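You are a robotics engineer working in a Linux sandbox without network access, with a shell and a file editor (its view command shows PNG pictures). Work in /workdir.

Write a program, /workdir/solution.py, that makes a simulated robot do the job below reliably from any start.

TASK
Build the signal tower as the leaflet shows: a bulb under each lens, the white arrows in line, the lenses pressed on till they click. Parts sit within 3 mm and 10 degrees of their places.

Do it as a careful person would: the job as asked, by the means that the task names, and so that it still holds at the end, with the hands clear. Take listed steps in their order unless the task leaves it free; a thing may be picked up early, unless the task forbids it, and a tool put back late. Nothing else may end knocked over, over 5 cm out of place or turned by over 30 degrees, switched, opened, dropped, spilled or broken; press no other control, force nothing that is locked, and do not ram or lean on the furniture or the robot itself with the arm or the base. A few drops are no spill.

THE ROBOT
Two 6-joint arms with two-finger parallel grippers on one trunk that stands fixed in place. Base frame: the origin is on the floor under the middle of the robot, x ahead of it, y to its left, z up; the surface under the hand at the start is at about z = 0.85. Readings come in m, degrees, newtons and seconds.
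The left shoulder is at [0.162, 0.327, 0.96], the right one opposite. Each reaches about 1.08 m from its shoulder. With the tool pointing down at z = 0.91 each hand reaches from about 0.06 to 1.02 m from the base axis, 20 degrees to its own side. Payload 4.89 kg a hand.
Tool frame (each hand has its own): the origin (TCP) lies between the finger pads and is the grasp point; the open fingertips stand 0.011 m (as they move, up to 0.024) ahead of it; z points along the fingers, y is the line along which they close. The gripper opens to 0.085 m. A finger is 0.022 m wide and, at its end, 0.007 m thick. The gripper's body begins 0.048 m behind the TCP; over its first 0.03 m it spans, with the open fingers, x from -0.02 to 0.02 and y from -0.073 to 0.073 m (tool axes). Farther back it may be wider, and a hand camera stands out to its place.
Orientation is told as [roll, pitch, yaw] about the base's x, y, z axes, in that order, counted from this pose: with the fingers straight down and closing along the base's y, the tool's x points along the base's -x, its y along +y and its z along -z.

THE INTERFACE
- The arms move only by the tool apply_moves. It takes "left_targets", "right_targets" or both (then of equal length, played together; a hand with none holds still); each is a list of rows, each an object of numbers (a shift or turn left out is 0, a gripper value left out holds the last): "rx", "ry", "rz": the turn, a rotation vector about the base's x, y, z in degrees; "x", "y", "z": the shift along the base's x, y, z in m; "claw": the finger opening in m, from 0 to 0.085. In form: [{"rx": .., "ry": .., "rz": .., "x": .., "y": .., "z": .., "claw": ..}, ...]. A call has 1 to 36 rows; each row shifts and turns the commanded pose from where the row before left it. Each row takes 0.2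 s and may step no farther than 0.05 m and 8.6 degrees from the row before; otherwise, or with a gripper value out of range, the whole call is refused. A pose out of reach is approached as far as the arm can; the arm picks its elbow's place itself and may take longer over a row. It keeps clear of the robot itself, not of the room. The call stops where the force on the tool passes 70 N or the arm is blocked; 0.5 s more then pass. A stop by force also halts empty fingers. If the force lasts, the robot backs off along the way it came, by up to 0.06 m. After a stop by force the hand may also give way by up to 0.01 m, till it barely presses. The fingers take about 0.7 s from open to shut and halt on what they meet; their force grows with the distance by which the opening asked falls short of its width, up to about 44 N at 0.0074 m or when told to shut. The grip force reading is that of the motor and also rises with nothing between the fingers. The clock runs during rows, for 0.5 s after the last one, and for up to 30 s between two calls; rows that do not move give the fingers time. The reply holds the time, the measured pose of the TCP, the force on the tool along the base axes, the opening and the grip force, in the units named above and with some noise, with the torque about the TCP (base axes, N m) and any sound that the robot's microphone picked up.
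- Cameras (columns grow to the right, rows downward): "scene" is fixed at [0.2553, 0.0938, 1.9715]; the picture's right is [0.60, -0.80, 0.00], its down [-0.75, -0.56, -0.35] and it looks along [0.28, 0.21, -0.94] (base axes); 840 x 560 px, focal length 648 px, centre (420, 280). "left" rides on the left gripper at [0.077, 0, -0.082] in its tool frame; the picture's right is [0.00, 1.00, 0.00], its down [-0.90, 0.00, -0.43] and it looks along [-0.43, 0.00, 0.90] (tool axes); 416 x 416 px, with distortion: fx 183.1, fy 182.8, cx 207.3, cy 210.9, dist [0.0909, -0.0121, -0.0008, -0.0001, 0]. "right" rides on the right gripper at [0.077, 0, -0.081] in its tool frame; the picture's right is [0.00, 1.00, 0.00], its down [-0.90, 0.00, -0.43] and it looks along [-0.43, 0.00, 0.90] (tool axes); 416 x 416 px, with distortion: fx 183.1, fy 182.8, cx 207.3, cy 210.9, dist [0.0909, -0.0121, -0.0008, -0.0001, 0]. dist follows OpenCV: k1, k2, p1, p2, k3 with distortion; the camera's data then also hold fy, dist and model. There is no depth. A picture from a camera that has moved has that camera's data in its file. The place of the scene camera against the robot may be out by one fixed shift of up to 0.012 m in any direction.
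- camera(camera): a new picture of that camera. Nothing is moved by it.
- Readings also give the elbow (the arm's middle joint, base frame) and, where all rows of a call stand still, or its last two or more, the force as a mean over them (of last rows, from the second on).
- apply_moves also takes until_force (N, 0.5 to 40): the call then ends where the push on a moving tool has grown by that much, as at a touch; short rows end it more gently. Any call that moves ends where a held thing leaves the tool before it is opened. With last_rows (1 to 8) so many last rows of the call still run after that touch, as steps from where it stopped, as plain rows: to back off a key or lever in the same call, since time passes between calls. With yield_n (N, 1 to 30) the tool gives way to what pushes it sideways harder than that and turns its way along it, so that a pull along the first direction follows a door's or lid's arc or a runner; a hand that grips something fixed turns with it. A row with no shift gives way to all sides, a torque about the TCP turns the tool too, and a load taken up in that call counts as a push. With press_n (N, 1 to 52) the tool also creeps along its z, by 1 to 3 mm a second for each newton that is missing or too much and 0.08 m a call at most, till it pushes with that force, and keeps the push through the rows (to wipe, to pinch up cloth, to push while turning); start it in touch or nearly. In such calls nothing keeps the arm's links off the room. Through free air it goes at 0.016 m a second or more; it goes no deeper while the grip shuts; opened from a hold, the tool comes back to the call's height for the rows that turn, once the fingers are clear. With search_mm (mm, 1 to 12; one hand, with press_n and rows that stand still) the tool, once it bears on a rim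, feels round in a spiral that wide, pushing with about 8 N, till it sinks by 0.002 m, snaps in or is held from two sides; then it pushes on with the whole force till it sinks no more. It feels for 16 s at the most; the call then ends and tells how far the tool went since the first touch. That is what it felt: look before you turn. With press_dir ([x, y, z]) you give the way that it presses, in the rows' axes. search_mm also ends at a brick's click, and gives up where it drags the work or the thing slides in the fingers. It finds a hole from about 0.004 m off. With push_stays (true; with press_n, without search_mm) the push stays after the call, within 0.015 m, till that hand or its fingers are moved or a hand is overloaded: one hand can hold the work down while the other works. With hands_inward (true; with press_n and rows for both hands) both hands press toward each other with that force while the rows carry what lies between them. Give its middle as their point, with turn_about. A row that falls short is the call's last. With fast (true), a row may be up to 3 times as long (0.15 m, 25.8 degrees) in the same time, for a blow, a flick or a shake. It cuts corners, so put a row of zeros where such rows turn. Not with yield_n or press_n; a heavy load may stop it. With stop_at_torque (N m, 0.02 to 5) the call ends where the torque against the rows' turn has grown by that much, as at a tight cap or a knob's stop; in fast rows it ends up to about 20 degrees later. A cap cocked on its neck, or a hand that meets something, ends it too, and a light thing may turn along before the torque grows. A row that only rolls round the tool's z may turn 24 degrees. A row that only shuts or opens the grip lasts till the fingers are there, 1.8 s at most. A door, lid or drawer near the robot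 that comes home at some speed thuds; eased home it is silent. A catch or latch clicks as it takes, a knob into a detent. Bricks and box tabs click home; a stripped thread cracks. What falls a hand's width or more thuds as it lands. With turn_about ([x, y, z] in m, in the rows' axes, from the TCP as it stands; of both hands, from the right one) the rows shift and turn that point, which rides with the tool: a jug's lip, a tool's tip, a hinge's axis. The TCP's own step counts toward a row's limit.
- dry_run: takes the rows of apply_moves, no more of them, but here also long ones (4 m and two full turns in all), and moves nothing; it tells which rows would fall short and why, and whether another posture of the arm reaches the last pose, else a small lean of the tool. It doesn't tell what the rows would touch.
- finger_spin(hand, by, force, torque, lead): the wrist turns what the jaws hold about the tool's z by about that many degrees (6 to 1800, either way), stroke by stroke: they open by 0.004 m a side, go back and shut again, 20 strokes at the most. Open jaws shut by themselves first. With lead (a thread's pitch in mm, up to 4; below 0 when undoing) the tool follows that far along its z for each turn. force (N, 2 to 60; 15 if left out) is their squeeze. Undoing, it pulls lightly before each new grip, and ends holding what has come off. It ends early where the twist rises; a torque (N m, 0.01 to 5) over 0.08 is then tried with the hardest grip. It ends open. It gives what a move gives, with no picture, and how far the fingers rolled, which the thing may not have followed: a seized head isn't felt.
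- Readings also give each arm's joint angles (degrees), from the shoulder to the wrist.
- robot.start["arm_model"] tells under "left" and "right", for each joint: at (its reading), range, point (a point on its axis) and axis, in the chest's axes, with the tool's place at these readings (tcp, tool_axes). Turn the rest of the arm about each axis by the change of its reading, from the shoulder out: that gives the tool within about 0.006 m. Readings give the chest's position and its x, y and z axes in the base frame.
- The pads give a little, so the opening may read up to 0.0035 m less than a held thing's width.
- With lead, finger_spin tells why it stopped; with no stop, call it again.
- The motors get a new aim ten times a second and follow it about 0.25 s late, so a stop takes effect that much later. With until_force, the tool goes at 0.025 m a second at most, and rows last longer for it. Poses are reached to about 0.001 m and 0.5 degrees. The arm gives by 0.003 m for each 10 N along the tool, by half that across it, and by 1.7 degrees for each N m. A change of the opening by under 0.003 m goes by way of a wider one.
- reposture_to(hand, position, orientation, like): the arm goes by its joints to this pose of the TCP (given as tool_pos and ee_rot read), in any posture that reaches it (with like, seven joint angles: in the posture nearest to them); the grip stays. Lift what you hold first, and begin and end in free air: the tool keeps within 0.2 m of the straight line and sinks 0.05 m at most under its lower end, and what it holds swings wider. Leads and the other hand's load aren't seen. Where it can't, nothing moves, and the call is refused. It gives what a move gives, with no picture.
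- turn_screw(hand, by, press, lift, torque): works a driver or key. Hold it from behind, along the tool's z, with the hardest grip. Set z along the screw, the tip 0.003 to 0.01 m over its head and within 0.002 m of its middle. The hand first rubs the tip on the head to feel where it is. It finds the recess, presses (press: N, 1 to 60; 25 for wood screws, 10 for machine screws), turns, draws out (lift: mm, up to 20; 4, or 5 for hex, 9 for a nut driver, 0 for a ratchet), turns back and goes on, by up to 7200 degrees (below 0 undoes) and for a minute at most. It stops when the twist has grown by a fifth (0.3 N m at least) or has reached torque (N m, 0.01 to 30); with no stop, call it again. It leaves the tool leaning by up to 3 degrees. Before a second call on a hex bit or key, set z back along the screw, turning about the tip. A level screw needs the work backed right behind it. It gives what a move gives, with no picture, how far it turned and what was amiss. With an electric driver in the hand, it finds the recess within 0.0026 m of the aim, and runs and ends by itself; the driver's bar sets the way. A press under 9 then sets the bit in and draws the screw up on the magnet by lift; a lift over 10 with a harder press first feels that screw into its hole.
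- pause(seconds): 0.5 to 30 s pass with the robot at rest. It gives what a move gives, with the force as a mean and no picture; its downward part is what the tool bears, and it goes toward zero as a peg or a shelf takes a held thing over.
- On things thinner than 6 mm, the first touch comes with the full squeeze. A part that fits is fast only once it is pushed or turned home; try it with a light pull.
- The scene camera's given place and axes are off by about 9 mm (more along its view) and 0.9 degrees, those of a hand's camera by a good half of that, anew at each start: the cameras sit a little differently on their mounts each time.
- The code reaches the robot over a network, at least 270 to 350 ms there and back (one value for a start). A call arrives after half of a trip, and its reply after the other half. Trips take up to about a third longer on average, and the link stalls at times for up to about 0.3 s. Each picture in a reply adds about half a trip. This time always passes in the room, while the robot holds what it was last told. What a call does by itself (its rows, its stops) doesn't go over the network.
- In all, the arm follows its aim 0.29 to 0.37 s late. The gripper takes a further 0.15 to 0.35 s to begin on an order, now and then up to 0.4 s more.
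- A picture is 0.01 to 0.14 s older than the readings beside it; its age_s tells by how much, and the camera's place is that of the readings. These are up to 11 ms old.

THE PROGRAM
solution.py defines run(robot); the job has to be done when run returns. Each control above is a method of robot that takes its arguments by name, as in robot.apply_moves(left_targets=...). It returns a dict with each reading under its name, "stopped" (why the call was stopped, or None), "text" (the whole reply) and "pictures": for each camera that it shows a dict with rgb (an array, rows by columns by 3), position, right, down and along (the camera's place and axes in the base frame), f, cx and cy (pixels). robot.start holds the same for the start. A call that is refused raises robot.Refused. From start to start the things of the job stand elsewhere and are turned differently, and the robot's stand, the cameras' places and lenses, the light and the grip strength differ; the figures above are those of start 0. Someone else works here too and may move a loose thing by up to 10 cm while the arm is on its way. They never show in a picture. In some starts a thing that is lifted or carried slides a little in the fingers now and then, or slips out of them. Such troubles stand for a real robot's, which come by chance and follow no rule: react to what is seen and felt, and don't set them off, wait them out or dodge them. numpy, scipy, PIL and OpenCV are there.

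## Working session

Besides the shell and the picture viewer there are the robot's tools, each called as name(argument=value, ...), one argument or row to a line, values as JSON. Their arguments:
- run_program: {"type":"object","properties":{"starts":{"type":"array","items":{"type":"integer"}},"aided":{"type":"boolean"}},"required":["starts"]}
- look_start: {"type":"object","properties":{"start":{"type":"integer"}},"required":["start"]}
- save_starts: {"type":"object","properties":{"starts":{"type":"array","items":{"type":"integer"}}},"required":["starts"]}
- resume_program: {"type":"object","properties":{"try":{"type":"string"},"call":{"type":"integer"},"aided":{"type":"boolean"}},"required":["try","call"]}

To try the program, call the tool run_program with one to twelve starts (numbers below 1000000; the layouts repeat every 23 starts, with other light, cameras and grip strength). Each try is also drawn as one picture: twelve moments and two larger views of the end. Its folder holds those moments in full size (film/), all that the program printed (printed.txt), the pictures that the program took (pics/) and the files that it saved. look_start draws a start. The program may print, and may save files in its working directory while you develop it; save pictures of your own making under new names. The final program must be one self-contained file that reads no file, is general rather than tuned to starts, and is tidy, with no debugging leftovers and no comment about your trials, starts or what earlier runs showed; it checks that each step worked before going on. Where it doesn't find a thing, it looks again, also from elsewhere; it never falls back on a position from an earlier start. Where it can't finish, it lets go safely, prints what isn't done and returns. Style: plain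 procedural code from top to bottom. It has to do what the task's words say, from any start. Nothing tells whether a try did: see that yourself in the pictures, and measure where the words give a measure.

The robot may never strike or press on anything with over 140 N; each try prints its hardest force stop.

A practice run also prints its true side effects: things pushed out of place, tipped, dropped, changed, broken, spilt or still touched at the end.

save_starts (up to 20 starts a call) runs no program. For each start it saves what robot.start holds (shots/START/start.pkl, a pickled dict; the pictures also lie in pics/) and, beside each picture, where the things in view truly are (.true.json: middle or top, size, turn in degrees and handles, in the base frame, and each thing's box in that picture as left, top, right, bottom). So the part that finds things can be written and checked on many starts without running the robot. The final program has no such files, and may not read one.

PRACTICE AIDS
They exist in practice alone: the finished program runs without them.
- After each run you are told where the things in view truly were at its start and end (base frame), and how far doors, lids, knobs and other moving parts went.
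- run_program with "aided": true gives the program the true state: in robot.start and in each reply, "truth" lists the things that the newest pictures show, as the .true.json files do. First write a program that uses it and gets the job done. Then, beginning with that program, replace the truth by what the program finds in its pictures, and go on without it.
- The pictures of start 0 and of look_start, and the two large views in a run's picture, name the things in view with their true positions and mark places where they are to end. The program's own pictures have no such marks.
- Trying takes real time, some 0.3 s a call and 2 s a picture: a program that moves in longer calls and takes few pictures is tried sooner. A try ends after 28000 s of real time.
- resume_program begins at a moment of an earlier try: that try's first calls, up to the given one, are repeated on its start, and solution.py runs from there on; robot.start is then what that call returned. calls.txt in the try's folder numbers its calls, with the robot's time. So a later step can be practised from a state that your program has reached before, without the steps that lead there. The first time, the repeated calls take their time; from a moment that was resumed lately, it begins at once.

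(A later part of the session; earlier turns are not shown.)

```bash
cd /workdir && cat src/a_head.py src/b_geom.py src/h_work.py
```

```text
"""Builds the signal tower: bulb, green lens, bulb, orange lens, bulb, red lens."""
import functools
import itertools

import cv2
import numpy as np
from scipy.optimize import least_squares
from scipy.spatial.transform import Rotation

UP = np.array([0.0, 0.0, 1.0])
TOOL_DOWN = np.diag([-1.0, 1.0, -1.0])
HANDS = ("left", "right")
STEPS = ("bulb", "green", "bulb", "orange", "bulb", "red")
TABLE_HEIGHT = 0.85
WIDE_OPEN = 0.085
PRESSING_GAP = 0.009
RELEASE_PLAY = 0.014
DRAG_STROKE = 0.03

# Every part is a body of revolution. An outline runs through points of
# (radius in mm, height in mm, material of the stretch that ends there).
NOTHING, BLACK, COLOUR, WHITE, GREY, SHADED, INSIDE = range(7)
CROWN = [(24.3, 0, BLACK), (20.8, 0, BLACK), (20.8, 6, BLACK), (19.8, 7, BLACK), (17, 7, BLACK), (17, 0, BLACK),
         (10.1, 0, BLACK), (10.1, 3, SHADED), (10.1, 7.9, WHITE), (7.5, 7.9, WHITE), (6.4, 7, WHITE),
         (6.4, 3, WHITE), (6.4, 0, SHADED), (0, 0, BLACK)]
SHELL = [(0, 37, BLACK), (21.5, 37, BLACK), (21.5, 32, BLACK), (21.5, 7.8, INSIDE), (21.5, 0, BLACK),
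         (24.8, 0, BLACK), (24.8, 7.8, BLACK), (24.8, 32.6, COLOUR), (24.8, 39.4, BLACK)]
OPEN_LENS = SHELL + [(r, h + 40, m) for r, h, m in CROWN]
OUTLINE = {
    "green": OPEN_LENS,
    "orange": OPEN_LENS,
    "red": SHELL + [(22.2, 42, BLACK), (0, 42, BLACK)],
    "bulb": [(0, 0, GREY), (5.9, 0, GREY), (5.9, 12, GREY), (7.9, 12, WHITE), (7.9, 26.3, WHITE),
             (6.4, 27, WHITE), (6.4, 29, COLOUR), (5.4, 30, COLOUR), (0, 30, COLOUR)],
    "foot": [(50, 0, BLACK), (50, 8, BLACK), (46, 12, BLACK), (12.5, 12, BLACK), (12.5, 43, GREY), (23, 43, BLACK),
             (24.8, 45.5, BLACK), (24.8, 74.5, BLACK)] + [(r, h + 75, m) for r, h, m in CROWN],
}
HUES = {"green": (110, 160), "orange": (15, 37), "red": (-20, 10), "bulb": (40, 66)}
HEIGHT = {kind: max(h for _, h, _ in line) / 1000 for kind, line in OUTLINE.items()}
RADIUS = {kind: max(r for r, _, _ in line) / 1000 for kind, line in OUTLINE.items()}
# Heights of the white arrows' broad ends and tips, in mm.
ARROWS = {"green": [(7, 1), (33, 39)], "orange": [(7, 1), (33, 39)], "red": [(7, 1)], "foot": [(67, 73.5)]}
FOOT_SEAT = 0.075
LENS_PITCH = 0.040
COLLAR = 0.008

# The kit board in its own frame: origin under the foot, x away from the foot's arrow.
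BOARD_MIDDLE = np.array([-0.005, 0.0])
BOARD_HALF = np.array([0.08, 0.25])
BOARD_THICKNESS = 0.012
HOLDERS = [(-0.045, 0.11), (-0.045, 0.16), (-0.045, 0.21)]
TUBE_RADIUS, TUBE_HEIGHT = 0.024, 0.118
# The hand comes low only this near to the board; farther out it stays above ZONE_ROOF.
ZONE_FAR, ZONE_LEFT, ZONE_RIGHT, ZONE_ROOF = 0.29, 0.42, 0.6, 0.28
# On its way the hand stays above this height, below which a loose part may stand anywhere.
LOOSE_HEIGHT = 0.056
# Where the overviews aim (board frame) and from which bearing.
OVERVIEWS = [(-0.04, 0.2, 0), (-0.04, 0, 0), (-0.04, -0.2, 0), (0.12, -0.08, 70), (0.12, 0.08, -70)]

# Ways to hold a part: the height of the point held, how far that lies behind the fingertips and
# beside the middle of the pads, and a cost. The pads' corners get at a lying bulb or a far lens.
LENS_HOLDS = [(0.026, 0.014, 0, 0), (0.021, 0.012, 0, 25), (0.031, 0.005, 0.006, 70), (0.031, 0.005, -0.006, 70)]
BULB_HOLDS = [(0.021, 0.007, 0, 0), (0.020, 0.005, 0, 25), (0.021, 0.0042, 0.0068, 50), (0.021, 0.0042, -0.0068, 50)]


# ---------------------------------------------------------------- geometry

def unit(v):
    return v / (np.linalg.norm(v, axis=-1, keepdims=True) + 1e-12)


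def turn(axis, degrees):
    return cv2.Rodrigues(np.radians(degrees) * np.asarray(axis, float))[0]


def heading(degrees):
    return np.array([np.cos(np.radians(degrees)), np.sin(np.radians(degrees)), 0.0])


def azimuth(v):
    return np.degrees(np.arctan2(v[1], v[0]))


def wrap(degrees):
    return (degrees + 180) % 360 - 180


def angle_between(a, b):
    return np.degrees(np.arccos(np.clip(unit(a) @ unit(b), -1, 1)))


def frame_about(z, x=(0.8, 0.6, 0.01)):
    """Axes (as columns) with the given z and with x as near to the given one as may be."""
    z = unit(np.asarray(z, float))
    y = unit(np.cross(z, x))
    return np.column_stack([np.cross(y, z), y, z])


def make_part(kind, middle, axis=UP):
    """A part's z axis points to its top and, once 'arrow' is set, its x axis to its arrow."""
    return {"kind": kind, "middle": np.array(middle, float), "axes": frame_about(axis), "arrow": False}


def half_height(kind, axis):
    return HEIGHT[kind] / 2 * abs(axis[2]) + RADIUS[kind] * np.hypot(axis[0], axis[1])


def rims(part, margin=0.0):
    """Points round both ends of the part."""
    kind = part["kind"]
    points = [(RADIUS[kind] + margin) * heading(degrees) + side * (HEIGHT[kind] / 2 + margin) * UP
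              for degrees in range(0, 360, 30) for side in (-1, 1)]
    return part["middle"] + np.array(points) @ part["axes"].T


def to_board(job, points):
    return (points - job["board_origin"]) @ job["board_axes"]


def from_board(job, x, y, z=0.0):
    return job["board_origin"] + job["board_axes"] @ [x, y, z]


def outside_board(job, points):
    """Level distance from the board's edge; below zero over the board."""
    over = np.abs(to_board(job, points)[..., :2] - BOARD_MIDDLE) - BOARD_HALF
    return corner_distance(over[..., 0], over[..., 1])


def inside_zone(local):
    """How far points, given in the board's frame, are from the border of the working zone."""
    x, y, z = np.moveaxis(local, -1, 0)
    return np.min([ZONE_FAR + 0.3 * z - x, ZONE_LEFT - y, ZONE_RIGHT + y], axis=0)


def corner_distance(a, b):
    """Signed distance from the region where both a and b are below zero."""
    return np.hypot(np.maximum(a, 0), np.maximum(b, 0)) + np.minimum(np.maximum(a, b), 0)


def seat_of(job):
    """The middle of the face on which the next bulb and lens sit."""
    return from_board(job, 0, 0, BOARD_THICKNESS + FOOT_SEAT + LENS_PITCH * (job["done"] // 2))


def seated(job, step):
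    """The part of a step as it sits in the finished tower; step -1 is the foot."""
    kind, bottom = (STEPS[step], FOOT_SEAT + LENS_PITCH * (step // 2)) if step >= 0 else ("foot", 0)
    return {"kind": kind, "middle": from_board(job, 0, 0, BOARD_THICKNESS + bottom + HEIGHT[kind] / 2),
            "axes": job["board_axes"] @ turn(UP, 180), "arrow": True}


def tower_top(job):
    """The highest lens that is in place, or else the foot."""
    return seated(job, job["done"] // 2 * 2 - 1)


def on_tower(job, place):
    return to_board(job, place)[2] > BOARD_THICKNESS + FOOT_SEAT


def upright(part):
    return part["axes"][2, 2] > 0.8


def tool_for(part, grip):
    """The pose of the tool that holds the part so; a grip is the part's pose in the tool frame."""
    axes = part["axes"] @ grip["axes"].T
    return part["middle"] - axes @ grip["middle"], axes


def as_held(grip, place, axes):
    return dict(grip, middle=place + axes @ grip["middle"], axes=axes @ grip["axes"])


# ---------------------------------------------------------------- handling the parts

def holding(job):
    """Whether the load is still between the fingers."""
    if job["load"] and finger_gap(job) < job["load"]["width"] - 0.006:
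        job["load"] = None
    return job["load"] is not None


def pick_up(job, part, views, grip):
    """Takes the part and lifts it clear. False if it wasn't there to be taken."""
    place, axes = tool_for(part, grip)
    if not travel(job, above(job, place, axes), axes):
        return False
    view = take_view(job, job["hand"])
    seen, matched = fit_loose(part, [view], (3, 2, 1.5))
    if matched < 0.25 or (upright(part) and max(agreement(seen, [view]), default=1) < 0.3):
        forget(job, part)
        note_parts(job, [view])
        return False
    note_parts(job, [view])
    part.update(fit_loose(part, views + [view, view], (2, 1.5))[0])
    place, axes = tool_for(part, grip)
    if clearance(job, place, axes, hand_spheres(grip["opening"]), obstacles(job, part))[1] < 0:
        return False
    set_opening(job, grip["opening"])
    glide(job, place, axes, step=0.005, until_force=5)
    if np.linalg.norm(tool_pose(job)[0] - place) < 0.004:
        send(job, [{"claw": 0.0}] + still(2))
        if abs(finger_gap(job) - grip["width"]) < 0.004:
            job["load"] = dict(grip)
            forget(job, part)
        else:
            set_opening(job, grip["opening"])
    taken = job["load"] is not None
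    withdraw(job)
    return taken


def measure_load(job, view):
    """Notes how the part sits between the fingers now; it may have slid down."""
    place, axes = tool_pose(job)
    held = as_held(job["load"], place, axes)
    shifts = [*(axes.T * [[0.0007], [0.0003], [0.0007]]), 0.003 * way_up(axes)]
    freedom = freedoms(shifts, [(0.012 if held["kind"] == "bulb" else 0.05) * axes[:, 1]])
    guesses = [dict(held, middle=held["middle"] - slid * way_up(axes)) for slid in np.arange(0, 0.025, 0.006)]
    fits = [fit_edges(guess, [view], freedom, (6, 4, 3, 2, 1.5), held=True) for guess in guesses]
    part, matched = max(fits, key=lambda fit: fit[1] - 12 * np.linalg.norm(fit[0]["middle"] - held["middle"]))
    if part["kind"] != "bulb":
        part = find_arrow(part, [view]) or part
    if matched > 0.27:
        job["load"].update(middle=(part["middle"] - place) @ axes, axes=axes.T @ part["axes"])


def carry_over(job, goal):
    """Brings the load over its goal and measures it there. False if it was lost or couldn't get there."""
    if not holding(job):
        return False
    place, axes = tool_for(goal, job["load"])
    if not (travel(job, above(job, place, axes), axes) and holding(job)):
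        return False
    view = take_view(job, job["hand"])
    measure_load(job, view)
    if on_tower(job, goal["middle"]):
        follow_tower(job, [view], [as_held(job["load"], *tool_pose(job))])
    return True


def lower(job, goal, slow_from, lowest=-0.004):
    """Lowers the load till it touches or is 'lowest' over its goal, the last stretch slowly. Gives the height left."""
    place, axes = tool_for(goal, job["load"])
    if glide(job, place + slow_from * UP, axes, step=0.004, until_force=3):
        glide(job, place + lowest * UP, axes, step=0.0006, until_force=2)
    return tool_pose(job)[0][2] - place[2]


def let_go(job):
    set_opening(job, finger_gap(job) + RELEASE_PLAY)
    job["load"] = None
    withdraw(job)


def set_down(job, goal):
    """Sets the load down on a free spot."""
    if not carry_over(job, goal):
        return False
    lower(job, goal, 0.006)
    if not holding(job):
        return False
    job["parts"].append(dict(goal, arrow=False))
    let_go(job)
    return True


def insert(job, goal):
    """Puts a bulb into the socket, or a lens loosely over the collar, and lets go. False if that failed.

    A small push from the side pops the tower's joints, so the hand never forces what it holds.
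    """
    drift = np.zeros(3)
    for aside in (0, None, 0.002, None, -0.002, None, 0.004, -0.004):
        if not carry_over(job, goal):
            return False
        goal = dict(goal, middle=seated(job, job["done"])["middle"])
        aim = drift if aside is None else aside * unit(np.cross(UP, tool_pose(job)[1][:, 1]))
        if goal["kind"] == "bulb":
            lower(job, dict(goal, middle=goal["middle"] + aim), COLLAR + 0.005)
            touch = tool_pose(job)[0]
            if holding(job):
                send(job, still(20), press_n=6, press_dir=[0.0, 0.0, -1.0], yield_n=1)
            drift = aim + 0.0014 * unit((tool_pose(job)[0] - touch) * [1, 1, 0])
        else:
            lower(job, dict(goal, middle=goal["middle"] + aim), COLLAR + 0.004, 0.0043)
        if not holding(job):
            return False
        left_over = tool_pose(job)[0][2] - tool_for(goal, job["load"])[0][2]
        if left_over < (0.0035 if goal["kind"] == "bulb" else 0.0058):
            job["parts"].append(dict(goal, arrow=False))
            let_go(job)
            return True
        withdraw(job)
    return False


def press_till_click(job):
    """Pushes straight down, a little harder each time, till a lens clicks. False if none does."""
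    clicks = job["clicks"]
    for force in (3.5, 4.5, 6, 9):
        met_nothing = send(job, [{"z": -0.0004}] * 30, until_force=force)
        if met_nothing or job["clicks"] > clicks:
            break
    return job["clicks"] > clicks


def click_home(job, lens):
    """Presses with the fingertips on the middle of a lens's top. False if it doesn't click."""
    top = lens["middle"] + HEIGHT[lens["kind"]] / 2 * UP
    spheres, posts = hand_spheres(PRESSING_GAP), obstacles_on_the_way(job)
    outward = azimuth(top - job["arm"][job["hand"]]["base"])
    for lean, degrees in itertools.product((0, 10, -10, 20, -20, 35, -35), (0, 45, -45, 90, -90)):
        place, axes = fingertips_on(top, outward + degrees, lean)
        over = place + 0.018 * UP
        if (spare_reach(job, over, axes) > 0.003 and min(clearance(job, over, axes, spheres, posts)) > 0.012
                and travel(job, over, axes)):
            set_opening(job, PRESSING_GAP)
            glide(job, place + 0.005 * UP, axes, step=0.002, until_force=2)
            clicked = press_till_click(job)
            glide(job, over, axes, step=0.004)
            set_opening(job, WIDE_OPEN)
            return clicked
    return False


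def all_latched(job):
    return job["clicks"] - job["pops"] >= job["done"] // 2


def press_again(job, step, bearing):
    """Takes a lens of the tower by its sides, which also centres it, and presses it down."""
    lens = dict(seated(job, step), arrow=False)
    closing = lens["axes"] @ heading(bearing)
    for grip in sorted(usable_grips(job, lens),
                       key=lambda grip: grip["cost"] - 80 * abs(tool_for(lens, grip)[1][:, 1] @ closing))[:5]:
        place, axes = tool_for(lens, grip)
        if travel(job, above(job, place, axes), axes):
            set_opening(job, grip["opening"])
            if glide(job, place, axes, step=0.005, until_force=3):
                send(job, [{"claw": 0.0}] + still(2))
                if not all_latched(job):
                    press_till_click(job)
                set_opening(job, grip["opening"])
            withdraw(job)
            return


def mend_joints(job):
    """Latches the joints that were heard to pop; the lowest one bears the most and is tried first."""
    for attempt, step in enumerate((1, 1, 5, 3, 1, 5, 3, 1, 1)):
        if step < job["done"] and not all_latched(job):
            press_again(job, step, 45 if attempt % 2 else -45)


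def finish_step(job):
    """Looks whether the step's part sits as it should; if so, presses a lens home and counts the step as done.

    A part that sits askew on the tower, or doesn't click, is noted as a loose one.
    """
    wanted = seated(job, job["done"])
    kind = wanted["kind"]
    job["parts"] = [part for part in job["parts"] if not on_tower(job, part["middle"])] + [wanted]
    views = look_round(job, [(wanted["middle"], bearing, 35, 0.13) for bearing in (-50, 0, 50)])
    forget(job, wanted)
    part = identify(job, kind, views, wanted["middle"], 0.02) if views else None
    if not part:
        return False
    job["parts"].append(part)
    good = np.linalg.norm(part["middle"] - wanted["middle"]) < 0.004 and angle_between(part["axes"][:, 2], UP) < 6
    if good and kind != "bulb":
        turned = find_arrow(part, views)
        good = turned and angle_between(turned["axes"][:, 0], wanted["axes"][:, 0]) < 8
        good = good and (job["clicks"] - job["pops"] > job["done"] // 2 or click_home(job, part))
    if good:
        job["done"] += 1
        job["parts"] = [other for other in job["parts"] if other is not part and other["kind"] in STEPS[job["done"]:]]
    return bool(good)


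def recover(job):
    """After a part was lost: checks the top of the tower, and looks anew where all the parts are."""
    print("The", STEPS[job["done"]], "slipped from the fingers.")
    withdraw(job)
    if not finish_step(job) and job["done"] % 2 and not any(on_tower(job, part["middle"]) for part in job["parts"]):
        job["done"] -= 1
        finish_step(job)
    views = overviews(job)
    job["parts"] = [part for part in job["parts"] if on_tower(job, part["middle"])]
    note_parts(job, views)


def put_away(job, source):
    """Sets down a load that can't be used as it is held: on a free spot, where it came from, or right below.

    False if its place isn't known afterwards.
    """
    plan = resting_move(job, as_held(job["load"], *tool_pose(job)), [job["load"]])
    if (plan and set_down(job, plan[1])) or set_down(job, source):
        return True
    if holding(job):
        place, axes = tool_pose(job)
        glide(job, place - to_board(job, place)[2] * UP, axes, step=0.002, until_force=2)
        let_go(job)
    return False


def drag(job, part):
    """Draws a part that no grip fits a short way along with the fingertips. False if they can't get at it."""
    plan = plan_drag(job, part)
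    if not plan:
        return False
    place, axes, stroke = plan
    if not travel(job, above(job, place, axes), axes):
        return False
    set_opening(job, PRESSING_GAP)
    if (glide(job, place + 0.005 * UP, axes, step=0.005, until_force=3)
            and not glide(job, place - 0.005 * UP, axes, step=0.0005, until_force=2)):
        place, axes = tool_pose(job)
        glide(job, place + stroke, axes, step=0.0015, press_n=2, press_dir=[0.0, 0.0, -1.0])
    withdraw(job)
    part["middle"] = part["middle"] + 0.7 * stroke
    return True


def choose_move(job):
    """Finds a part for the next step and a hand that can take it: (part, pictures, grip, goal), or None."""
    for hand in job["hands"]:
        use_hand(job, hand)
        for _ in range(8):
            part, views = locate(job, STEPS[job["done"]])
            plan = part and plan_move(job, part)
            if plan:
                return part, views, *plan
            if not part or usable_grips(dict(job, hand=job["hands"][1]), part) or not drag(job, part):
                break
    return None


def make_move(job, part, views, grip, goal):
    if not pick_up(job, part, views, grip):
        job["failed"].append(tool_for(part, grip))
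        return
    to_tower = on_tower(job, goal["middle"])
    placed = insert(job, goal) if to_tower else set_down(job, goal)
    if placed and to_tower:
        finish_step(job)
    if not placed and not (holding(job) and put_away(job, part)):
        recover(job)


def new_job(robot):
    start = robot.start
    job = {"robot": robot, "reply": start, "clicks": 0, "pops": 0, "load": None, "done": 0, "parts": [], "clutter": [],
           "arm": {hand: arm_measures(start, hand) for hand in HANDS}, "camera": {},
           "offset": {hand: np.zeros(3) for hand in HANDS}, "failed": [], "dice": np.random.default_rng(0),
           "mount": {camera: np.zeros(6) for camera in start["pictures"]}}
    for job["hand"] in HANDS:
        (place, axes), picture = tool_pose(job), start["pictures"][job["hand"]]
        job["camera"][job["hand"]] = ((picture["position"] - place) @ axes,
                                      axes.T @ frame_about(picture["along"], picture["right"]))
    return job


def run(robot):
    job = new_job(robot)
    if not find_tower(job):
        print("Not done: the tower's foot was not found.")
        return
    for _ in range(30):
        move = job["done"] < len(STEPS) and choose_move(job)
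        if not move:
            break
        make_move(job, *move)
        mend_joints(job)
    park(job)
    if job["done"] < len(STEPS):
        print("Not done:", ", ".join(STEPS[job["done"]:]))
    elif not all_latched(job):
        print("Not done: a lens came loose and did not click again.")
    else:
        print("The tower is built.")
```

```bash
cd /workdir && cat src/e_motion.py src/g_plan.py
```

```text
# ---------------------------------------------------------------- reach and clearance

def arm_measures(start, hand):
    model = start["arm_model"][hand]
    point = np.array(model["point"])
    across = np.array(model["axis"][1])
    links = [np.linalg.norm(np.cross(point[i + 1] - point[i], across)) for i in (2, 3)]
    wrist = point[4] + across * ((point[6] - point[4]) @ across)
    forward = np.array(model["axis"][5])
    step = (point[6] - wrist) @ forward
    return {"base": point[0] + start["chest position"], "length": sum(links), "wrist": abs(step),
            "offset": (point[6] - point[0]) @ across,
            "tool": np.linalg.norm(model["tcp"] - (wrist + step * forward))}


def posture(job, place, pointing):
    """The wrist for a tool at 'place': spare reach, the tool's x at zero roll, and the wrist's joints."""
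    arm = job["arm"][job["hand"]]
    last = place - arm["tool"] * pointing
    out = last - arm["base"]
    span = max(np.hypot(out[0], out[1]), 0.15)
    across = heading(azimuth(out) - np.degrees(np.arcsin(arm["offset"] / span)) + 90)
    back = unit(np.cross(across, pointing))
    middle = last + arm["wrist"] * back
    first = middle - arm["offset"] * across
    stretch = np.linalg.norm(first - arm["base"])
    spare = min(arm["length"] - 0.003 - stretch, stretch - 0.19, span - 0.21)
    return spare, back, np.array([last, last - 0.025 * pointing, middle + 0.025 * back,
                                  *np.linspace(middle, first + 0.15 * (first - middle), 4)])


def roll_of(back, axes):
    return np.degrees(np.arctan2(-back @ axes[:, 1], back @ axes[:, 0]))


def spare_reach(job, place, axes):
    spare, back, _ = posture(job, place, axes[:, 2])
    return spare if abs(roll_of(back, axes)) < 168 else -1.0


def fingertip(opening):
    """How far the fingertips stand ahead of the TCP."""
    return np.sqrt(0.057 ** 2 - (opening / 2 - 0.0055) ** 2) - 0.0327


def hand_boxes(opening):
    """The fingers and the palm as boxes (low corner, high corner) in the tool frame."""
    g, t = opening / 2, fingertip(opening)
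    boxes = [((-0.02, -0.042, -0.103), (0.02, 0.042, -0.05))]
    for x, y0, y1, z0, z1 in [(0.011, g, g + 0.007, t - 0.038, t),
                              (0.011, g + 0.007, g + 0.015, t - 0.045, t - 0.006),
                              (0.014, g + 0.001, g + 0.036, t - 0.056, t - 0.042),
                              (0.02, g, g + 0.016, t - 0.07, t - 0.04),
                              (0.014, g + 0.016, max(g + 0.036, 0.058), -0.06, t - 0.056),
                              (0.014, 0.04, 0.072, -0.095, -0.055)]:
        boxes += [((-x, y0, z0), (x, y1, z1)), ((-x, -y1, z0), (x, -y0, z1))]
    return np.array(boxes)


def hand_spheres(opening, load=None):
    """The hand and its load as rows of (x, y, z, radius) in the tool frame."""
    spheres = [(0, 0, z, 0.04) for z in np.arange(-0.12, -0.24, -0.025)]
    spheres += [(0.085, 0, -0.102, 0.021), (0.06, 0, -0.116, 0.012)]
    for low, high in [*hand_boxes(opening), np.array([(-0.056, -0.02, -0.125), (-0.03, 0.02, -0.087)])]:
        counts = np.maximum(2, np.ceil((high - low) / 0.02).astype(int) + 1)
        spheres += [(*p, 0) for p in itertools.product(*map(np.linspace, low, high, counts))]
    if load:
        spheres += [(*point, 0) for point in rims(load)]
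    return np.array(spheres)


def obstacles(job, without=None):
    """All that stands on the table, as upright cylinders (x, y, radius, top)."""
    x, y, seat = seat_of(job)
    board_top = job["board_origin"][2] + BOARD_THICKNESS
    posts = [(x, y, RADIUS["foot"], board_top + 0.011), (x, y, 0.025, seat), (x, y, 0.021, seat + COLLAR)]
    if job["done"] % 2:
        posts.append((x, y, RADIUS["bulb"], seat + HEIGHT["bulb"]))
    posts += [(*from_board(job, *spot)[:2], 0.012, board_top + 0.008) for spot in HOLDERS]
    for part in job["parts"]:
        if part is not without:
            kind, axis = part["kind"], part["axes"][:, 2]
            radius = np.hypot(RADIUS[kind], HEIGHT[kind] / 2 * min(1, 3 * np.hypot(axis[0], axis[1])))
            posts.append((*part["middle"][:2], radius, part["middle"][2] + half_height(kind, axis)))
    return np.array(posts + job["clutter"])


def obstacles_on_the_way(job):
    x, y, table = job["board_origin"]
    return np.vstack([obstacles(job), (x, y, 1.0, table + LOOSE_HEIGHT)])


def post_distance(posts, points):
    beside = np.hypot(points[:, :1] - posts[:, 0], points[:, 1:2] - posts[:, 1]) - posts[:, 2]
    return corner_distance(beside, points[:, 2:] - posts[:, 3]).min(axis=1)


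def clearance(job, place, axes, spheres, posts):
    """The least gaps of hand and wrist: to the table and board, and to the things on them."""
    wrist = posture(job, place, axes[:, 2])[2]
    points = np.vstack([place + spheres[:, :3] @ axes.T, wrist])
    radii = np.r_[spheres[:, 3], [0.048] * len(wrist)]
    local = to_board(job, points)
    ground = np.minimum(local[:, 2], corner_distance(outside_board(job, points), local[:, 2] - BOARD_THICKNESS))
    things = np.minimum(post_distance(posts, points), corner_distance(inside_zone(local), local[:, 2] - ZONE_ROOF))
    behind_fingers = np.r_[spheres[:, 2] < -0.03, [True] * len(wrist)]
    return (ground - radii - 0.008 * behind_fingers).min(), (things - radii - 0.004 * behind_fingers).min()


# ---------------------------------------------------------------- moving

def read_pose(reply, hand):
    axes = Rotation.from_euler("xyz", reply[hand + "_ee_rot"], degrees=True).as_matrix() @ TOOL_DOWN
    return np.array(reply[hand + "_tool_pos"]), axes


def tool_pose(job):
    """The working hand's pose, in the frame in which its camera measures."""
    place, axes = read_pose(job["reply"], job["hand"])
    return place + job["offset"][job["hand"]], axes


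def finger_gap(job):
    return job["reply"][job["hand"] + "_finger_gap"]


def send(job, rows, **options):
    """Plays rows on the working hand and counts the joints heard to click or pop. False if it was stopped."""
    for first in range(0, len(rows), 36):
        try:
            reply = job["robot"].apply_moves(**{job["hand"] + "_targets": rows[first:first + 36]}, **options)
        except job["robot"].Refused as refusal:
            print("A move was refused:", refusal)
            return False
        job["reply"], heard = reply, str(reply.get("heard"))
        job["clicks"] += heard.count("snap")
        job["pops"] += heard.count("pop")
        if reply["stopped"]:
            return False
    return True


def still(count):
    return [{"x": 0.0}] * count


def rows_through(poses):
    rows = []
    for (p0, a0), (p1, a1) in zip(poses, poses[1:]):
        change = np.r_[p1 - p0, Rotation.from_matrix(a1 @ a0.T).as_rotvec(degrees=True)]
        rows.append(dict(zip(("x", "y", "z", "rx", "ry", "rz"), map(float, change))))
    return rows


def poses_between(job, start, goal, step, gentle=False):
    """Poses on a straight line after 'start', with the wrist rolling the way that its joint allows."""
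    (p0, a0), (p1, a1) = start, goal
    r0, r1 = (roll_of(posture(job, p, a[:, 2])[1], a) for p, a in (start, goal))
    count = int(max(np.linalg.norm(p1 - p0) / step, angle_between(a0[:, 0], a1[:, 0]) / 8)) + 1
    while True:
        shares = np.arange(1, count + 1.0)
        if gentle:
            shares = np.r_[shares[:-1], count - 0.45, count - 0.12, count]
        poses = []
        for s in shares / count:
            place, pointing = p0 + s * (p1 - p0), unit(a0[:, 2] + s * (a1[:, 2] - a0[:, 2]))
            back = posture(job, place, pointing)[1]
            poses.append((place, frame_about(pointing, back) @ turn(UP, r0 + s * (r1 - r0))))
        turns = [np.trace(a.T @ b) for (_, a), (_, b) in zip([start] + poses, poses)]
        if min(turns) > 1 + 2 * np.cos(np.radians(8.4)):
            return poses
        count += 1 + count // 8


def glide(job, place, axes, step=0.02, rest=1, **options):
    """A straight move with no regard to obstacles. False if it was stopped."""
    start = tool_pose(job)
    poses = poses_between(job, start, (place, axes), step, gentle=True)
    return send(job, rows_through([start] + poses) + still(rest), **options)


def set_opening(job, opening):
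    if abs(finger_gap(job) - opening) > 0.003:
        send(job, [{"claw": float(opening)}] + still(1))


def raised(job, pose, height):
    """The pose lifted to a height, and drawn in as far as the arm's reach needs."""
    base = job["arm"][job["hand"]]["base"]
    place = np.r_[pose[0][:2], max(height, pose[0][2])]
    while np.linalg.norm((place - base)[:2]) > 0.6 and posture(job, place, pose[1][:, 2])[0] < 0.005:
        place = place - 0.005 * unit((place - base) * [1, 1, 0])
    return place, pose[1]


def route(job, goal):
    """Corners of a clear way to the goal pose: straight, else as low over the top as may be, else winding."""
    start = tool_pose(job)
    spheres, posts = hand_spheres(finger_gap(job), job["load"]), obstacles_on_the_way(job)
    if min(clearance(job, *goal, spheres, obstacles(job))) < 0:
        return None
    ends = [(pose[0], min(clearance(job, *pose, spheres, posts)) - 0.002) for pose in (start, goal)]
    least_spare = min(0.0, posture(job, start[0], start[1][:, 2])[0]) - 0.002

    def is_clear(pose):
        need = min([0.022] + [gap + 0.2 * max(0, np.linalg.norm(pose[0] - end) - 0.1)
                              + 0.2 * np.linalg.norm((pose[0] - end)[:2]) for end, gap in ends])
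        return (posture(job, pose[0], pose[1][:, 2])[0] > least_spare
                and min(clearance(job, *pose, spheres, posts)) > need)

    def passable(corners):
        return all(is_clear(pose) for a, b in zip(corners, corners[1:]) for pose in poses_between(job, a, b, 0.012))

    heights = np.arange(0.09, 0.41, 0.03) + job["board_origin"][2]
    ways = [[[end]] + [[end, raised(job, end, height)] for height in heights if height > end[0][2] + 0.01]
            for end in (start, goal)]
    ways = [list(filter(passable, from_end)) for from_end in ways]
    for out, back in sorted(itertools.product(*ways), key=lambda pair: pair[0][-1][0][2] + pair[1][-1][0][2]):
        if passable([out[-1], back[-1]]):
            return out + back[::-1]
    for attempt in range(600):
        own, other = ways[attempt % 2], ways[1 - attempt % 2]
        way = own[job["dice"].integers(len(own))]
        corner = (way[-1][0] + job["dice"].normal(0.025 * UP, 0.025),
                  turn(job["dice"].normal(0, [1, 1, 2]), 7) @ way[-1][1])
        if corner[1][2, 2] < -0.55 and spare_reach(job, *corner) > 0 and passable([way[-1], corner]):
            own.append(way + [corner])
            rest = other[job["dice"].integers(len(other))]
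            if passable([corner, rest[-1]]):
                return rest + own[-1][::-1] if attempt % 2 else own[-1] + rest[::-1]
    return None


def travel(job, place, axes):
    """Moves the hand to a pose, clear of everything. False if it did not get there."""
    corners = route(job, (place, axes))
    if corners is None:
        return False
    poses = corners[:1]
    for a, b in zip(corners, corners[1:]):
        poses += poses_between(job, a, b, 0.03 if job["load"] else 0.04, gentle=True)
    send(job, rows_through(poses) + still(1))
    reached, reached_axes = tool_pose(job)
    return np.linalg.norm(reached - place) < 0.008 and angle_between(reached_axes[:, 0], axes[:, 0]) < 3


def way_up(axes):
    """The nearest direction to straight up that runs along the finger pads."""
    return unit(UP - axes[2, 1] * axes[:, 1])


def above(job, place, axes):
    """The lowest place over this one at which the hand, loaded or wide open, is clear of everything."""
    spheres = hand_spheres(finger_gap(job) if job["load"] else WIDE_OPEN, job["load"])
    posts = obstacles_on_the_way(job)
    while (min(clearance(job, place, axes, spheres, posts)) < 0.015
           and posture(job, place + 0.004 * way_up(axes), axes[:, 2])[0] > 0):
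        place = place + 0.004 * way_up(axes)
    return place


def withdraw(job):
    """Takes the hand up till it is clear; an empty hand then opens wide."""
    place, axes = tool_pose(job)
    clear = above(job, place, axes)
    if clear[2] > place[2]:
        glide(job, clear, axes, step=0.012, rest=0)
    if not job["load"]:
        set_opening(job, WIDE_OPEN)


def park(job):
    """Takes the working hand up and back in front of its own shoulder."""
    base = job["arm"][job["hand"]]["base"]
    move = travel if "board_origin" in job else glide
    move(job, base + [0.32, 0.13 * np.sign(base[1]), 0.26], TOOL_DOWN)


def look_at(job, target, bearing, elevation=50, distance=0.16, slack=180):
    """Takes a picture of a point from as nearly the wanted direction as reach and room allow."""
    camera_place, camera_axes = job["camera"][job["hand"]]
    spheres, posts = hand_spheres(finger_gap(job), job["load"]), obstacles_on_the_way(job)
    choices = itertools.product(range(-180, 180, 15), (0, -12, 12, 24), (0, -25, 25), (1, 1.2, 1.5, 2))
    for aside, higher, cant, farther in sorted(
            choices, key=lambda c: abs(c[0]) + 1.5 * abs(c[1]) + 0.7 * abs(c[2]) + 90 * (c[3] - 1)):
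        if abs(aside) > slack:
            continue
        left = heading(bearing + aside + 90)
        along = turn(left, elevation + higher) @ heading(bearing + aside)
        axes = turn(along, cant) @ frame_about(along, left) @ camera_axes.T
        place = target - distance * farther * along - axes @ camera_place
        line_of_sight = target - np.outer(np.arange(0.05, distance, 0.01), along)
        if (spare_reach(job, place, axes) > 0.012 and min(clearance(job, place, axes, spheres, posts)) > 0.014
                and post_distance(posts[:-1], line_of_sight).min() > 0.004 and travel(job, place, axes)):
            return take_view(job, job["hand"])
    return None


# ---------------------------------------------------------------- choosing a grip

@functools.cache
def all_grips(kind):
    """Grips across the part, from any side and at any slant, best where the camera sees its side; and by its ends."""
    grips = []
    for (height, depth, aside, cost), lean in itertools.product(
            BULB_HOLDS if kind == "bulb" else LENS_HOLDS, np.arange(-180, 180, 7.5)):
        held = np.array([aside, 0, fingertip(2 * RADIUS[kind]) - depth])
        for spin in range(-180, 180, 15):
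            axes = turn((0, 1, 0), lean) @ np.diag([1.0, -1.0, -1.0]) @ turn(UP, spin)
            grips.append({"kind": kind, "middle": held + (HEIGHT[kind] / 2 - height) * axes[:, 2], "axes": axes,
                          "width": 2 * RADIUS[kind], "cost": cost + 40 * max(0, axes[0, 2])})
        for side in (90, -90):
            grips.append({"kind": kind, "middle": np.array([aside, 0, fingertip(HEIGHT[kind]) - depth + 0.001]),
                          "axes": turn((0, 1, 0), lean) @ turn((1, 0, 0), side), "width": HEIGHT[kind], "cost": cost})
    return grips


def pose_cost(job, place, axes, spheres, posts):
    """How unwelcome it is to work at a pose; infinite where the hand has no room or the arm no reach."""
    if axes[2, 2] > -0.58 or abs(axes[2, 1]) > 0.45:
        return np.inf
    higher = place + 0.06 * way_up(axes)
    spare = min(spare_reach(job, place, axes), spare_reach(job, higher, axes))
    if spare < 0:
        return np.inf
    ground, things = np.minimum(*(clearance(job, at, axes, spheres, posts) for at in (place, higher)))
    if ground < 0.0012 or things < 0.002:
        return np.inf
    return (0.7 * angle_between(axes[:, 2], -UP) + 6000 * max(0, 0.01 - things) + 4000 * max(0, 0.005 - ground)
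            + 2000 * max(0, 0.012 - spare))


def usable_grips(job, part):
    """The grips by which the hand can take the part where it lies, the best first."""
    posts, usable, spheres = obstacles(job, part), [], {}
    for grip in all_grips(part["kind"]):
        pose = tool_for(part, grip)
        for play, extra in ((0.025, 0), (0.013, 20), (0.007, 60)):
            opening = grip["width"] + play
            if opening not in spheres:
                spheres[opening] = hand_spheres(opening)
            cost = grip["cost"] + extra + pose_cost(job, *pose, spheres[opening], posts)
            if part["arrow"]:
                cost += 0.4 * min(60, angle_between(grip["axes"][:, 0], np.array([1.0, 0, 0])))
            if cost < np.inf:
                cost += 100 * sum(np.linalg.norm(place - pose[0]) < 0.02 and np.trace(axes.T @ pose[1]) > 2.85
                                  for place, axes in job["failed"])
                usable.append(dict(grip, opening=opening, cost=cost))
    return sorted(usable, key=lambda grip: grip["cost"])


def best_move(job, part, grips, goals):
    """The cheapest pair of a grip and a goal at which that grip can let go; None if there is none."""
    posts, best, least = obstacles(job, part), None, np.inf
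    for grip in grips:
        if grip["cost"] >= least:
            break
        spheres = None
        for goal in goals:
            place, axes = tool_for(goal, grip)
            if axes[2, 2] < -0.55 and grip["cost"] + goal["cost"] + 0.7 * angle_between(axes[:, 2], -UP) < least:
                if spheres is None:
                    spheres = hand_spheres(grip["width"] + RELEASE_PLAY)
                cost = grip["cost"] + goal["cost"] + pose_cost(job, place, axes, spheres, posts)
                if cost < least:
                    best, least = (grip, goal), cost
    return best


def tower_goals(job):
    goal = dict(seated(job, job["done"]), cost=0)
    if goal["kind"] != "bulb":
        return [goal]
    return [dict(goal, axes=goal["axes"] @ turn(UP, degrees)) for degrees in range(0, 360, 30)]


def free_spots(job, part):
    """Level places with room round them, in easy reach and near the part, with their costs; the best first."""
    spots = job["board_origin"] + grid(np.arange(-0.15, 0.05, 0.02), np.arange(-0.24, 0.25, 0.02)) @ job["board_axes"].T
    beyond = outside_board(job, spots)
    spots = np.vstack([spots[beyond > 0.045], spots[beyond < -0.04] + BOARD_THICKNESS * UP])
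    cost = 2000 * np.maximum(0, 0.09 - post_distance(obstacles(job, part), spots))
    cost += 60 * np.linalg.norm(spots - part["middle"], axis=1)
    for hand in {job["hand"], job["hands"][0]}:
        reach = np.linalg.norm(spots - job["arm"][hand]["base"], axis=1)
        cost += 400 * np.maximum(0, np.abs(reach - 0.6) - 0.12)
    best = []
    for _ in range(4):
        best.append((spots[cost.argmin()], cost.min()))
        cost[np.linalg.norm(spots - best[-1][0], axis=1) < 0.07] = np.inf
    return best


def resting_goals(job, part, tilt):
    """Poses to leave the part in for a better grip: upright and turned like the foot, or ready to be tipped up."""
    kind, posts, goals = part["kind"], obstacles(job, part), []
    tipping = [grip for grip in all_grips(kind)
               if abs(grip["axes"][1, 1]) > 0.99 and 0.6 < grip["axes"][2, 2] * (1 if tilt > 90 else -1) < 0.8]
    spheres = hand_spheres(2 * RADIUS[kind] + 0.025)
    for (spot, cost), degrees in itertools.product(free_spots(job, part), range(-180, 180, 30)):
        axes = job["board_axes"] @ turn(UP, 180 + degrees) @ turn((0, 1, 0), -tilt)
        goal = {"kind": kind, "middle": spot + half_height(kind, axes[:, 2]) * UP, "axes": axes}
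        if tilt:
            cost += min(pose_cost(job, *tool_for(goal, grip), spheres, posts) for grip in tipping)
        elif kind != "bulb" and upright(part):
            cost += 0.3 * abs(degrees)
        goals.append(dict(goal, cost=cost))
    return goals


def resting_move(job, part, grips):
    """A grip and a free spot on which it can leave the part, as nearly upright as may be."""
    moves = (best_move(job, part, grips, resting_goals(job, part, tilt)) for tilt in (0, 90, 180))
    return next(filter(None, moves), None)


def plan_move(job, part):
    """A grip and a goal: the tower if one grip can do that, else a place and a pose from which it is easier."""
    if not upright(part):
        part["axes"] = frame_about(part["axes"][:, 2], UP + [0.01, 0, 0])
    grips, plan = usable_grips(job, part), None
    if part["kind"] == "bulb" or part["arrow"]:
        plan = best_move(job, part, [grip for grip in grips if grip["axes"][2, 2] < -0.91], tower_goals(job))
    return plan or resting_move(job, part, grips)


def fingertips_on(point, bearing, lean):
    """The pose in which the nearly shut fingers touch a point from above."""
    axes = turn(UP, bearing) @ TOOL_DOWN @ turn((0, 1, 0), lean)
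    return point - axes @ [-0.011 * np.sign(lean), 0, fingertip(PRESSING_GAP)], axes


def plan_drag(job, part):
    """A pose with the fingertips on a hemmed-in part and a stroke toward more room; None if there is none."""
    kind, axis = part["kind"], part["axes"][:, 2]
    posts, spheres, ways = obstacles(job, part), hand_spheres(PRESSING_GAP), []
    for degrees in range(0, 360, 15):
        track = part["middle"] + np.outer(np.arange(0, 0.081, 0.01), heading(degrees))
        gaps = post_distance(posts, track)
        if outside_board(job, track[0]) > 0:
            gaps[:3] = np.minimum(gaps, outside_board(job, track))[:3]
        in_reach = 0.95 - np.linalg.norm(track - job["arm"][job["hand"]]["base"], axis=1)
        room = np.min([gaps, inside_zone(to_board(job, track)), in_reach], axis=0)
        if gaps[1:].min() > min(gaps[0] - 0.002, RADIUS[kind]) and room[-1] > room[0]:
            ways.append((room[-1], heading(degrees)))
    top = part["middle"] + half_height(kind, axis) * UP
    for (_, way), lean in itertools.product(sorted(ways, key=lambda way: -way[0])[:5], (0, 12, -12, 25, -25, 45, -45)):
        poses = [fingertips_on(top - DRAG_STROKE / 4 * way + aside * np.cross(UP, way), bearing, lean)
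                 for bearing in range(0, 360, 15) for aside in (0, -0.008, 0.008)]
        costs = [sum(pose_cost(job, place + share * DRAG_STROKE * way, axes, spheres, posts) for share in (0, 0.5, 1))
                 for place, axes in poses]
        if min(costs) < np.inf:
            return (*poses[np.argmin(costs)], DRAG_STROKE * way)
    return None
```

```bash
cd /workdir && cat src/f_survey.py; ls -la dev/snap | grep plan; cat dev/x2.py; cat dev/ed.py; cat dev/tr.sh; cat dev/trace.py
```

```text
# ---------------------------------------------------------------- surveying

def look_round(job, aims):
    """Pictures for aims of (target, bearing from the board's x, elevation, distance), as far as they can be had."""
    ahead = azimuth(job["board_axes"][:, 0])
    views = [look_at(job, target, ahead + bearing, elevation, distance)
             for target, bearing, elevation, distance in aims]
    return [view for view in views if view]


def overviews(job):
    return look_round(job, [(from_board(job, x, y), bearing, 65, 0.36) for x, y, bearing in OVERVIEWS])


def tower_views(job):
    sides = [(-90, 65, 0.15), (-45, 45, 0.22), (0, 35, 0.13), (45, 80, 0.16), (90, 60, 0.15)]
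    return look_round(job, [(seat_of(job), *side) for side in sides])


def match_readings(job, views):
    """Splits the step from the tool's place to its camera's into a part that turns with the hand and a fixed one."""
    hand = job["hand"]
    terms = np.vstack([np.c_[view["tool"][1], np.eye(3)] for view in views] + [0.1 * np.eye(6)[3:]])
    steps = np.concatenate([view["given_place"] - view["tool"][0] for view in views] + [np.zeros(3)])
    turning, job["offset"][hand] = np.linalg.lstsq(terms, steps, rcond=None)[0].reshape(2, 3)
    job["camera"][hand] = turning, job["camera"][hand][1]


def calibrate(job, views):
    """Finds the tower's place and, with it, how the hand's camera sits on its mount. False if it isn't there."""
    expected, mount = tower_top(job), job["mount"][job["hand"]]
    offsets = grid(*[np.arange(-0.06, 0.06, 0.001)] * 2).reshape(-1, 3)
    sightings = []
    for view in views:
        places = expected["middle"] + offsets @ view["given_axes"].T
        score = likeness(expected, view, places)[0]
        if score.max() > 0.45:
            sightings.append((view, project(view, places[score.argmax()])))
    if len(sightings) < 3:
        return False
    freedom = freedoms(np.diag([0.03, 0.03, 0.003]), mount=True)

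    def misfits(amounts):
        change = freedom @ amounts
        return np.concatenate([project(view, expected["middle"] + change[:3], change[6:]) - pixel
                               for view, pixel in sightings] + [amounts])

    change, before = freedom @ least_squares(misfits, np.zeros(9), loss="soft_l1").x, mount.copy()
    mount += change[6:]
    found, matched = fit_edges(moved(expected, change), views, freedoms(0.01 * np.eye(3), mount=True),
                               (5, 4, 3, 2, 1.5, 1.5))
    if matched < 0.35:
        mount[:] = before
        return False
    job["board_origin"] = job["board_origin"] + found["middle"] - expected["middle"]
    match_readings(job, views)
    return True


def follow_tower(job, views, hiding):
    """Corrects the tower's place by pictures of its top, of which the given parts hide some."""
    for part in hiding + [seated(job, job["done"] - 1)] * (job["done"] % 2):
        views = [masked(view, rims(part, 0.002)) for view in views]
    top = tower_top(job)
    found, matched = fit_edges(top, views, freedoms(0.002 * np.eye(3)[:2]))
    if matched > 0.45:
        job["board_origin"] = job["board_origin"] + found["middle"] - top["middle"]


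def survey(job, place, degrees):
    """Measures the tower's foot near a place, and all that stands round it. False if no foot is there."""
    degrees += 180 * (heading(degrees) @ place < 0)
    job.update(board_origin=place - BOARD_THICKNESS * UP, board_axes=turn(UP, degrees), parts=[], clutter=[])
    job["hands"] = sorted(HANDS, key=lambda hand: np.linalg.norm(job["arm"][hand]["base"] - place))
    job["hand"] = job["hands"][1]
    park(job)
    job["hand"] = job["hands"][0]
    far_views = overviews(job)
    if not calibrate(job, far_views):
        return False
    job["clutter"] = find_clutter(job, far_views)
    near_views = tower_views(job)
    if not calibrate(job, far_views + near_views):
        return False
    foot = find_arrow(seated(job, -1), near_views)
    if not foot:
        foot = find_arrow(seated(job, -1), look_round(job, [(seat_of(job), b, 40, 0.15) for b in (150, 0, -150)]))
    if not foot:
        return False
    job["board_axes"] = foot["axes"] @ turn(UP, 180)
    job["views"] = far_views + near_views
    job["clutter"] = find_clutter(job, job["views"])
    note_parts(job, far_views)
    return True


def find_tower(job):
    """Finds the kit board in the scene camera's picture, if need be once more with both arms drawn back."""
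    views = [make_view(job, "scene", job["robot"].start["pictures"]["scene"])]
    if any(survey(job, *board) for board in find_boards(views)[:1]):
        return True
    views = []
    for job["hand"] in HANDS:
        park(job)
        views.append(take_view(job, job["hand"]))
    return any(survey(job, *board) for board in find_boards(views + [take_view(job, "scene")]))


def use_hand(job, hand):
    """Hands the work over to this hand, which first measures the tower for itself."""
    if hand != job["hand"]:
        park(job)
        job["hand"] = hand
        calibrate(job, tower_views(job))


def examine(job, part):
    """Looks closely at a part from several sides, a lens till its arrow is seen, and notes how it lies.

    Gives the pictures, or none if the part isn't there.
    """
    kind, views, found = part["kind"], [], None
    outward = azimuth(part["middle"] - job["arm"][job["hand"]]["base"])
    for aside in (45, -45, -135, 135):
        view = look_at(job, part["middle"], outward + aside, 45, slack=180 if len(views) < 2 else 30)
        if view is None:
            continue
        views.append(view)
        if len(views) < 2:
            continue
        found = identify(job, kind, views, part["middle"], 0.016)
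        if kind != "bulb" and (not found or min(agreement(found, views)) < 0.3):
            found = None
            break
        if found and kind != "bulb" and upright(found):
            found["axes"] = frame_about(found["axes"][:, 2], heading(outward))
            found = find_arrow(found, views) or found
        if found and (kind == "bulb" or found["arrow"] or not upright(found)):
            break
    if not found:
        forget(job, part)
        note_parts(job, views[-1:])
        return []
    part.update(found)
    note_parts(job, views[-2:])
    if any(np.linalg.norm(part["middle"][:2] - post[:2]) < 0.11 for post in job["clutter"]):
        job["views"] = job["views"] + views
        job["clutter"] = find_clutter(job, job["views"])
    return views


def urgency(job, part):
    """Of several like parts, the surest and freest goes first, and a far one before the tower is in its way."""
    others = [np.linalg.norm(part["middle"] - other["middle"]) for other in job["parts"] if other is not part]
    reach = np.linalg.norm(part["middle"] - job["arm"][job["hand"]]["base"])
    return 10 * on_tower(job, part["middle"]) + 5 * min(part.get("score", 1), 0.65) + 10 * min([0.07] + others) + reach


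def locate(job, kind):
    """A loose part of this kind and close pictures of it; looks farther and farther while none is found."""
    tiles = [(x, y, bearing) for x, bearing in ((-0.16, 0), (0.0, 100), (0.18, -100)) for y in (-0.3, -0.1, 0.1, 0.3)]
    for search in ["known", "overview", *tiles]:
        if search == "overview":
            note_parts(job, overviews(job))
        elif search != "known":
            x, y, bearing = search
            note_parts(job, look_round(job, [(from_board(job, x, y), bearing + b, 60, 0.24) for b in (-40, 40)]))
        for _ in range(4):
            known = [part for part in job["parts"] if part["kind"] == kind]
            if not known:
                break
            part = max(known, key=lambda part: urgency(job, part))
            views = examine(job, part)
            if views:
                return part, views
    return None, []


-rw-r--r-- 1 agent agent    40552 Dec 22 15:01 plan_015_start16.pkl
from replay import *
import copy
s=module(sys.argv[1]); pm=s.plan_move
def hook(job,part):
    data.append(copy.deepcopy(({k:x for k,x in job.items() if k!='robot'},part))); return pm(job,part)
s.plan_move=hook
for run in sys.argv[2:]:
    data=[]
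    try: s.run(Replay(run))
    except End as e: print(run,e)
    pickle.dump(data,open(f'snap/plan_{run}.pkl','wb'))
import re
def sub(f,a,b):
    f='/workdir/'+f; t=open(f).read(); assert t.count(a)==1,(f,a,t.count(a)); open(f,'w').write(t.replace(a,b))
def fn(f,name,new):
    "replace a top-level function"
    f='/workdir/'+f; t=open(f).read(); m=re.search(r'^def %s\(.*?(?=^\S|\Z)'%name,t[:],re.S|re.M); assert m,name
    tail=m.group(0)[len(m.group(0).rstrip('\n')):]
    open(f,'w').write(t[:m.start()]+(new.strip('\n')+tail if new.strip() else '')+t[m.end():])
#!/bin/bash
# tr.sh run from_s to_s : trace between times
python3 - "$@" <<'P'
import sys,re
run,a,b=sys.argv[1],float(sys.argv[2]),float(sys.argv[3]); full=len(sys.argv)>4
t=0
for l in open(f'/workdir/runs/{run}/trace.txt'):
    m=re.search(r'@(\d+)s',l)
    if m and not l.startswith(' '): t=int(m.group(1))
    if a<=t<=b and (full or not re.match(r'\s*(pic|identify|note_parts|use_hand|tower)',l)):
        l=re.sub(r' cpu[\d.]+|None |heard=None|\[\d views\] ?|\'','',l.rstrip())
        print(l[:230])
P


# ======== dev only
import pickle as _pk, time as _tm, traceback as _tb
_LOG=[]; _T=[]; _DEPTH=[0]; _TRUTH=[None]
def _pd(p):
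    return '%s(%.1f %.1f %.1f t%.0f a%.0f%s%s)'%(p['kind'],*(p['middle']*1000),angle_between(p['axes'][:,2],UP),azimuth(p['axes'][:,0] if p['axes'][2,2]>.8 else p['axes'][:,2]),'*' if p.get('arrow') else '',' s%.2f'%p['score'] if 'score' in p else '')
def _err(p):
    c=[t for t in (_TRUTH[0] or []) if t['name'].startswith(p['kind'])]
    if not c: return ''
    t=min(c,key=lambda t:np.linalg.norm(t['centre']-p['middle']))
    return ' ERR%s t%s a%.0f'%(np.round((p['middle']-t['centre'])*1000,1).tolist(),t.get('tilt'),wrap((t.get('yaw') or 0)-90))
def _d(x):
    if isinstance(x,dict) and 'width' in x: return 'grip(%.1f %.1f %.1f lean%.1f spin%.0f w%.3f c%.0f)'%(*(x['middle']*1000),np.degrees(np.arctan2(-x['axes'][0,2],-x['axes'][2,2])),np.degrees(np.arctan2(-x['axes'][1,0],-x['axes'][1,1])),x.get('opening',0),x['cost'])
    if isinstance(x,dict): return _pd(x) if 'kind' in x else ('view' if 'rgb' in x else '')
    if isinstance(x,(list,tuple)): return '[%d views]'%len(x) if len(x) and isinstance(x[0],dict) and 'rgb' in x[0] else '['+' '.join(map(_d,x[:6]))+']'
    if isinstance(x,np.ndarray): return str(np.round(x,3).tolist()) if x.ndim==1 else ''
    if isinstance(x,float): return '%.4f'%x
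    return str(x)
def _say(t): _T.append('  '*_DEPTH[0]+t)
def _wrap(name):
    f=globals()[name]
    def g(job,*a,**k):
        n=len(_T); _say('%s %s'%(name,' '.join(map(_d,a)))); _DEPTH[0]+=1; c=_tm.process_time()
        try: r=f(job,*a,**k)
        finally: _DEPTH[0]-=1
        x=''
        if name in('examine','pick_up'): x=_pd(a[0])+_err(a[0])
        if name=='identify' and r: x=_err(r)
        if name=='note_parts': x=' '.join(map(_pd,job['parts']))
        if name=='measure_load' and job['load']: h=as_held(job['load'],*tool_pose(job)); x=_d(job['load'])+_pd(h)+_err(h)
        if name=='calibrate': x=_d(job['board_origin']*1000)+_d(job['mount'][job['hand']]*1000)+_d(job['offset'][job['hand']]*1000)
        if name=='follow_tower': _T[n]='  '*_DEPTH[0]+'tower'; x=_d(job['board_origin']*1000)
        if name in('look_at','travel') and r or name=='note_parts' and len(_T)==n+1: del _T[n]
        else: _T[n]+=' -> %s %s @%.0fs cpu%.1f'%(_d(r),x,job['reply']['time'],_tm.process_time()-c)
        return r
    globals()[name]=g
for _n in 'survey calibrate use_hand examine identify note_parts plan_move pick_up measure_load lower set_down insert finish_step click_home press_again follow_tower recover put_away look_at travel drag'.split():
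    if _n in globals(): _wrap(_n)
class _R:
    def __init__(s,r): s.r=r; s.start=r.start; s.Refused=r.Refused
    def __getattr__(s,n):
        def f(**k):
            try: r=getattr(s.r,n)(**k)
            except s.Refused as e: _say('REFUSED %s'%e); raise
            _LOG.append((n,k,r))
            if n=='camera':
                _TRUTH[0]=r.get('truth')
                if _T and _T[-1].strip().startswith('pic'): _T[-1]+=' #%d'%len(_LOG)
                else: _say('pic #%d'%len(_LOG))
            elif r.get('stopped') or r.get('heard') or 'press_n' in k:
                h='left' if 'left_targets' in k else 'right'
                _say('#%d %s %s pos%s F%s gap%s heard=%s'%(len(_LOG),{a:b for a,b in k.items() if 'targets' not in a and 'dir' not in a},'touch' if 'as was asked' in str(r.get('stopped')) else (r.get('stopped') or '')[:200],r[h+'_tool_pos'],r[h+'_contact_force'],r[h+'_finger_gap'],r.get('heard')))
                if 'search_mm' in k: _say(str({a:b for a,b in r.items() if not a.startswith(('left','right','chest')) and a not in('text','truth','pictures','time')}))
            return {a:b for a,b in r.items() if a!='truth'}
        return f
_run=run
def run(robot):
    try: _run(_R(robot))
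    except Exception: print(_tb.format_exc()[-900:]); _say(_tb.format_exc())
    print('heard',[(i+1,r['heard']) for i,(n,k,r) in enumerate(_LOG) if r.get('heard')])
    open('trace.txt','w').write('\n'.join(_T)+'\n')
    if type(robot).__name__!='Replay': _pk.dump(dict(start=robot.start,log=_LOG),open('log.pkl','wb'))
```

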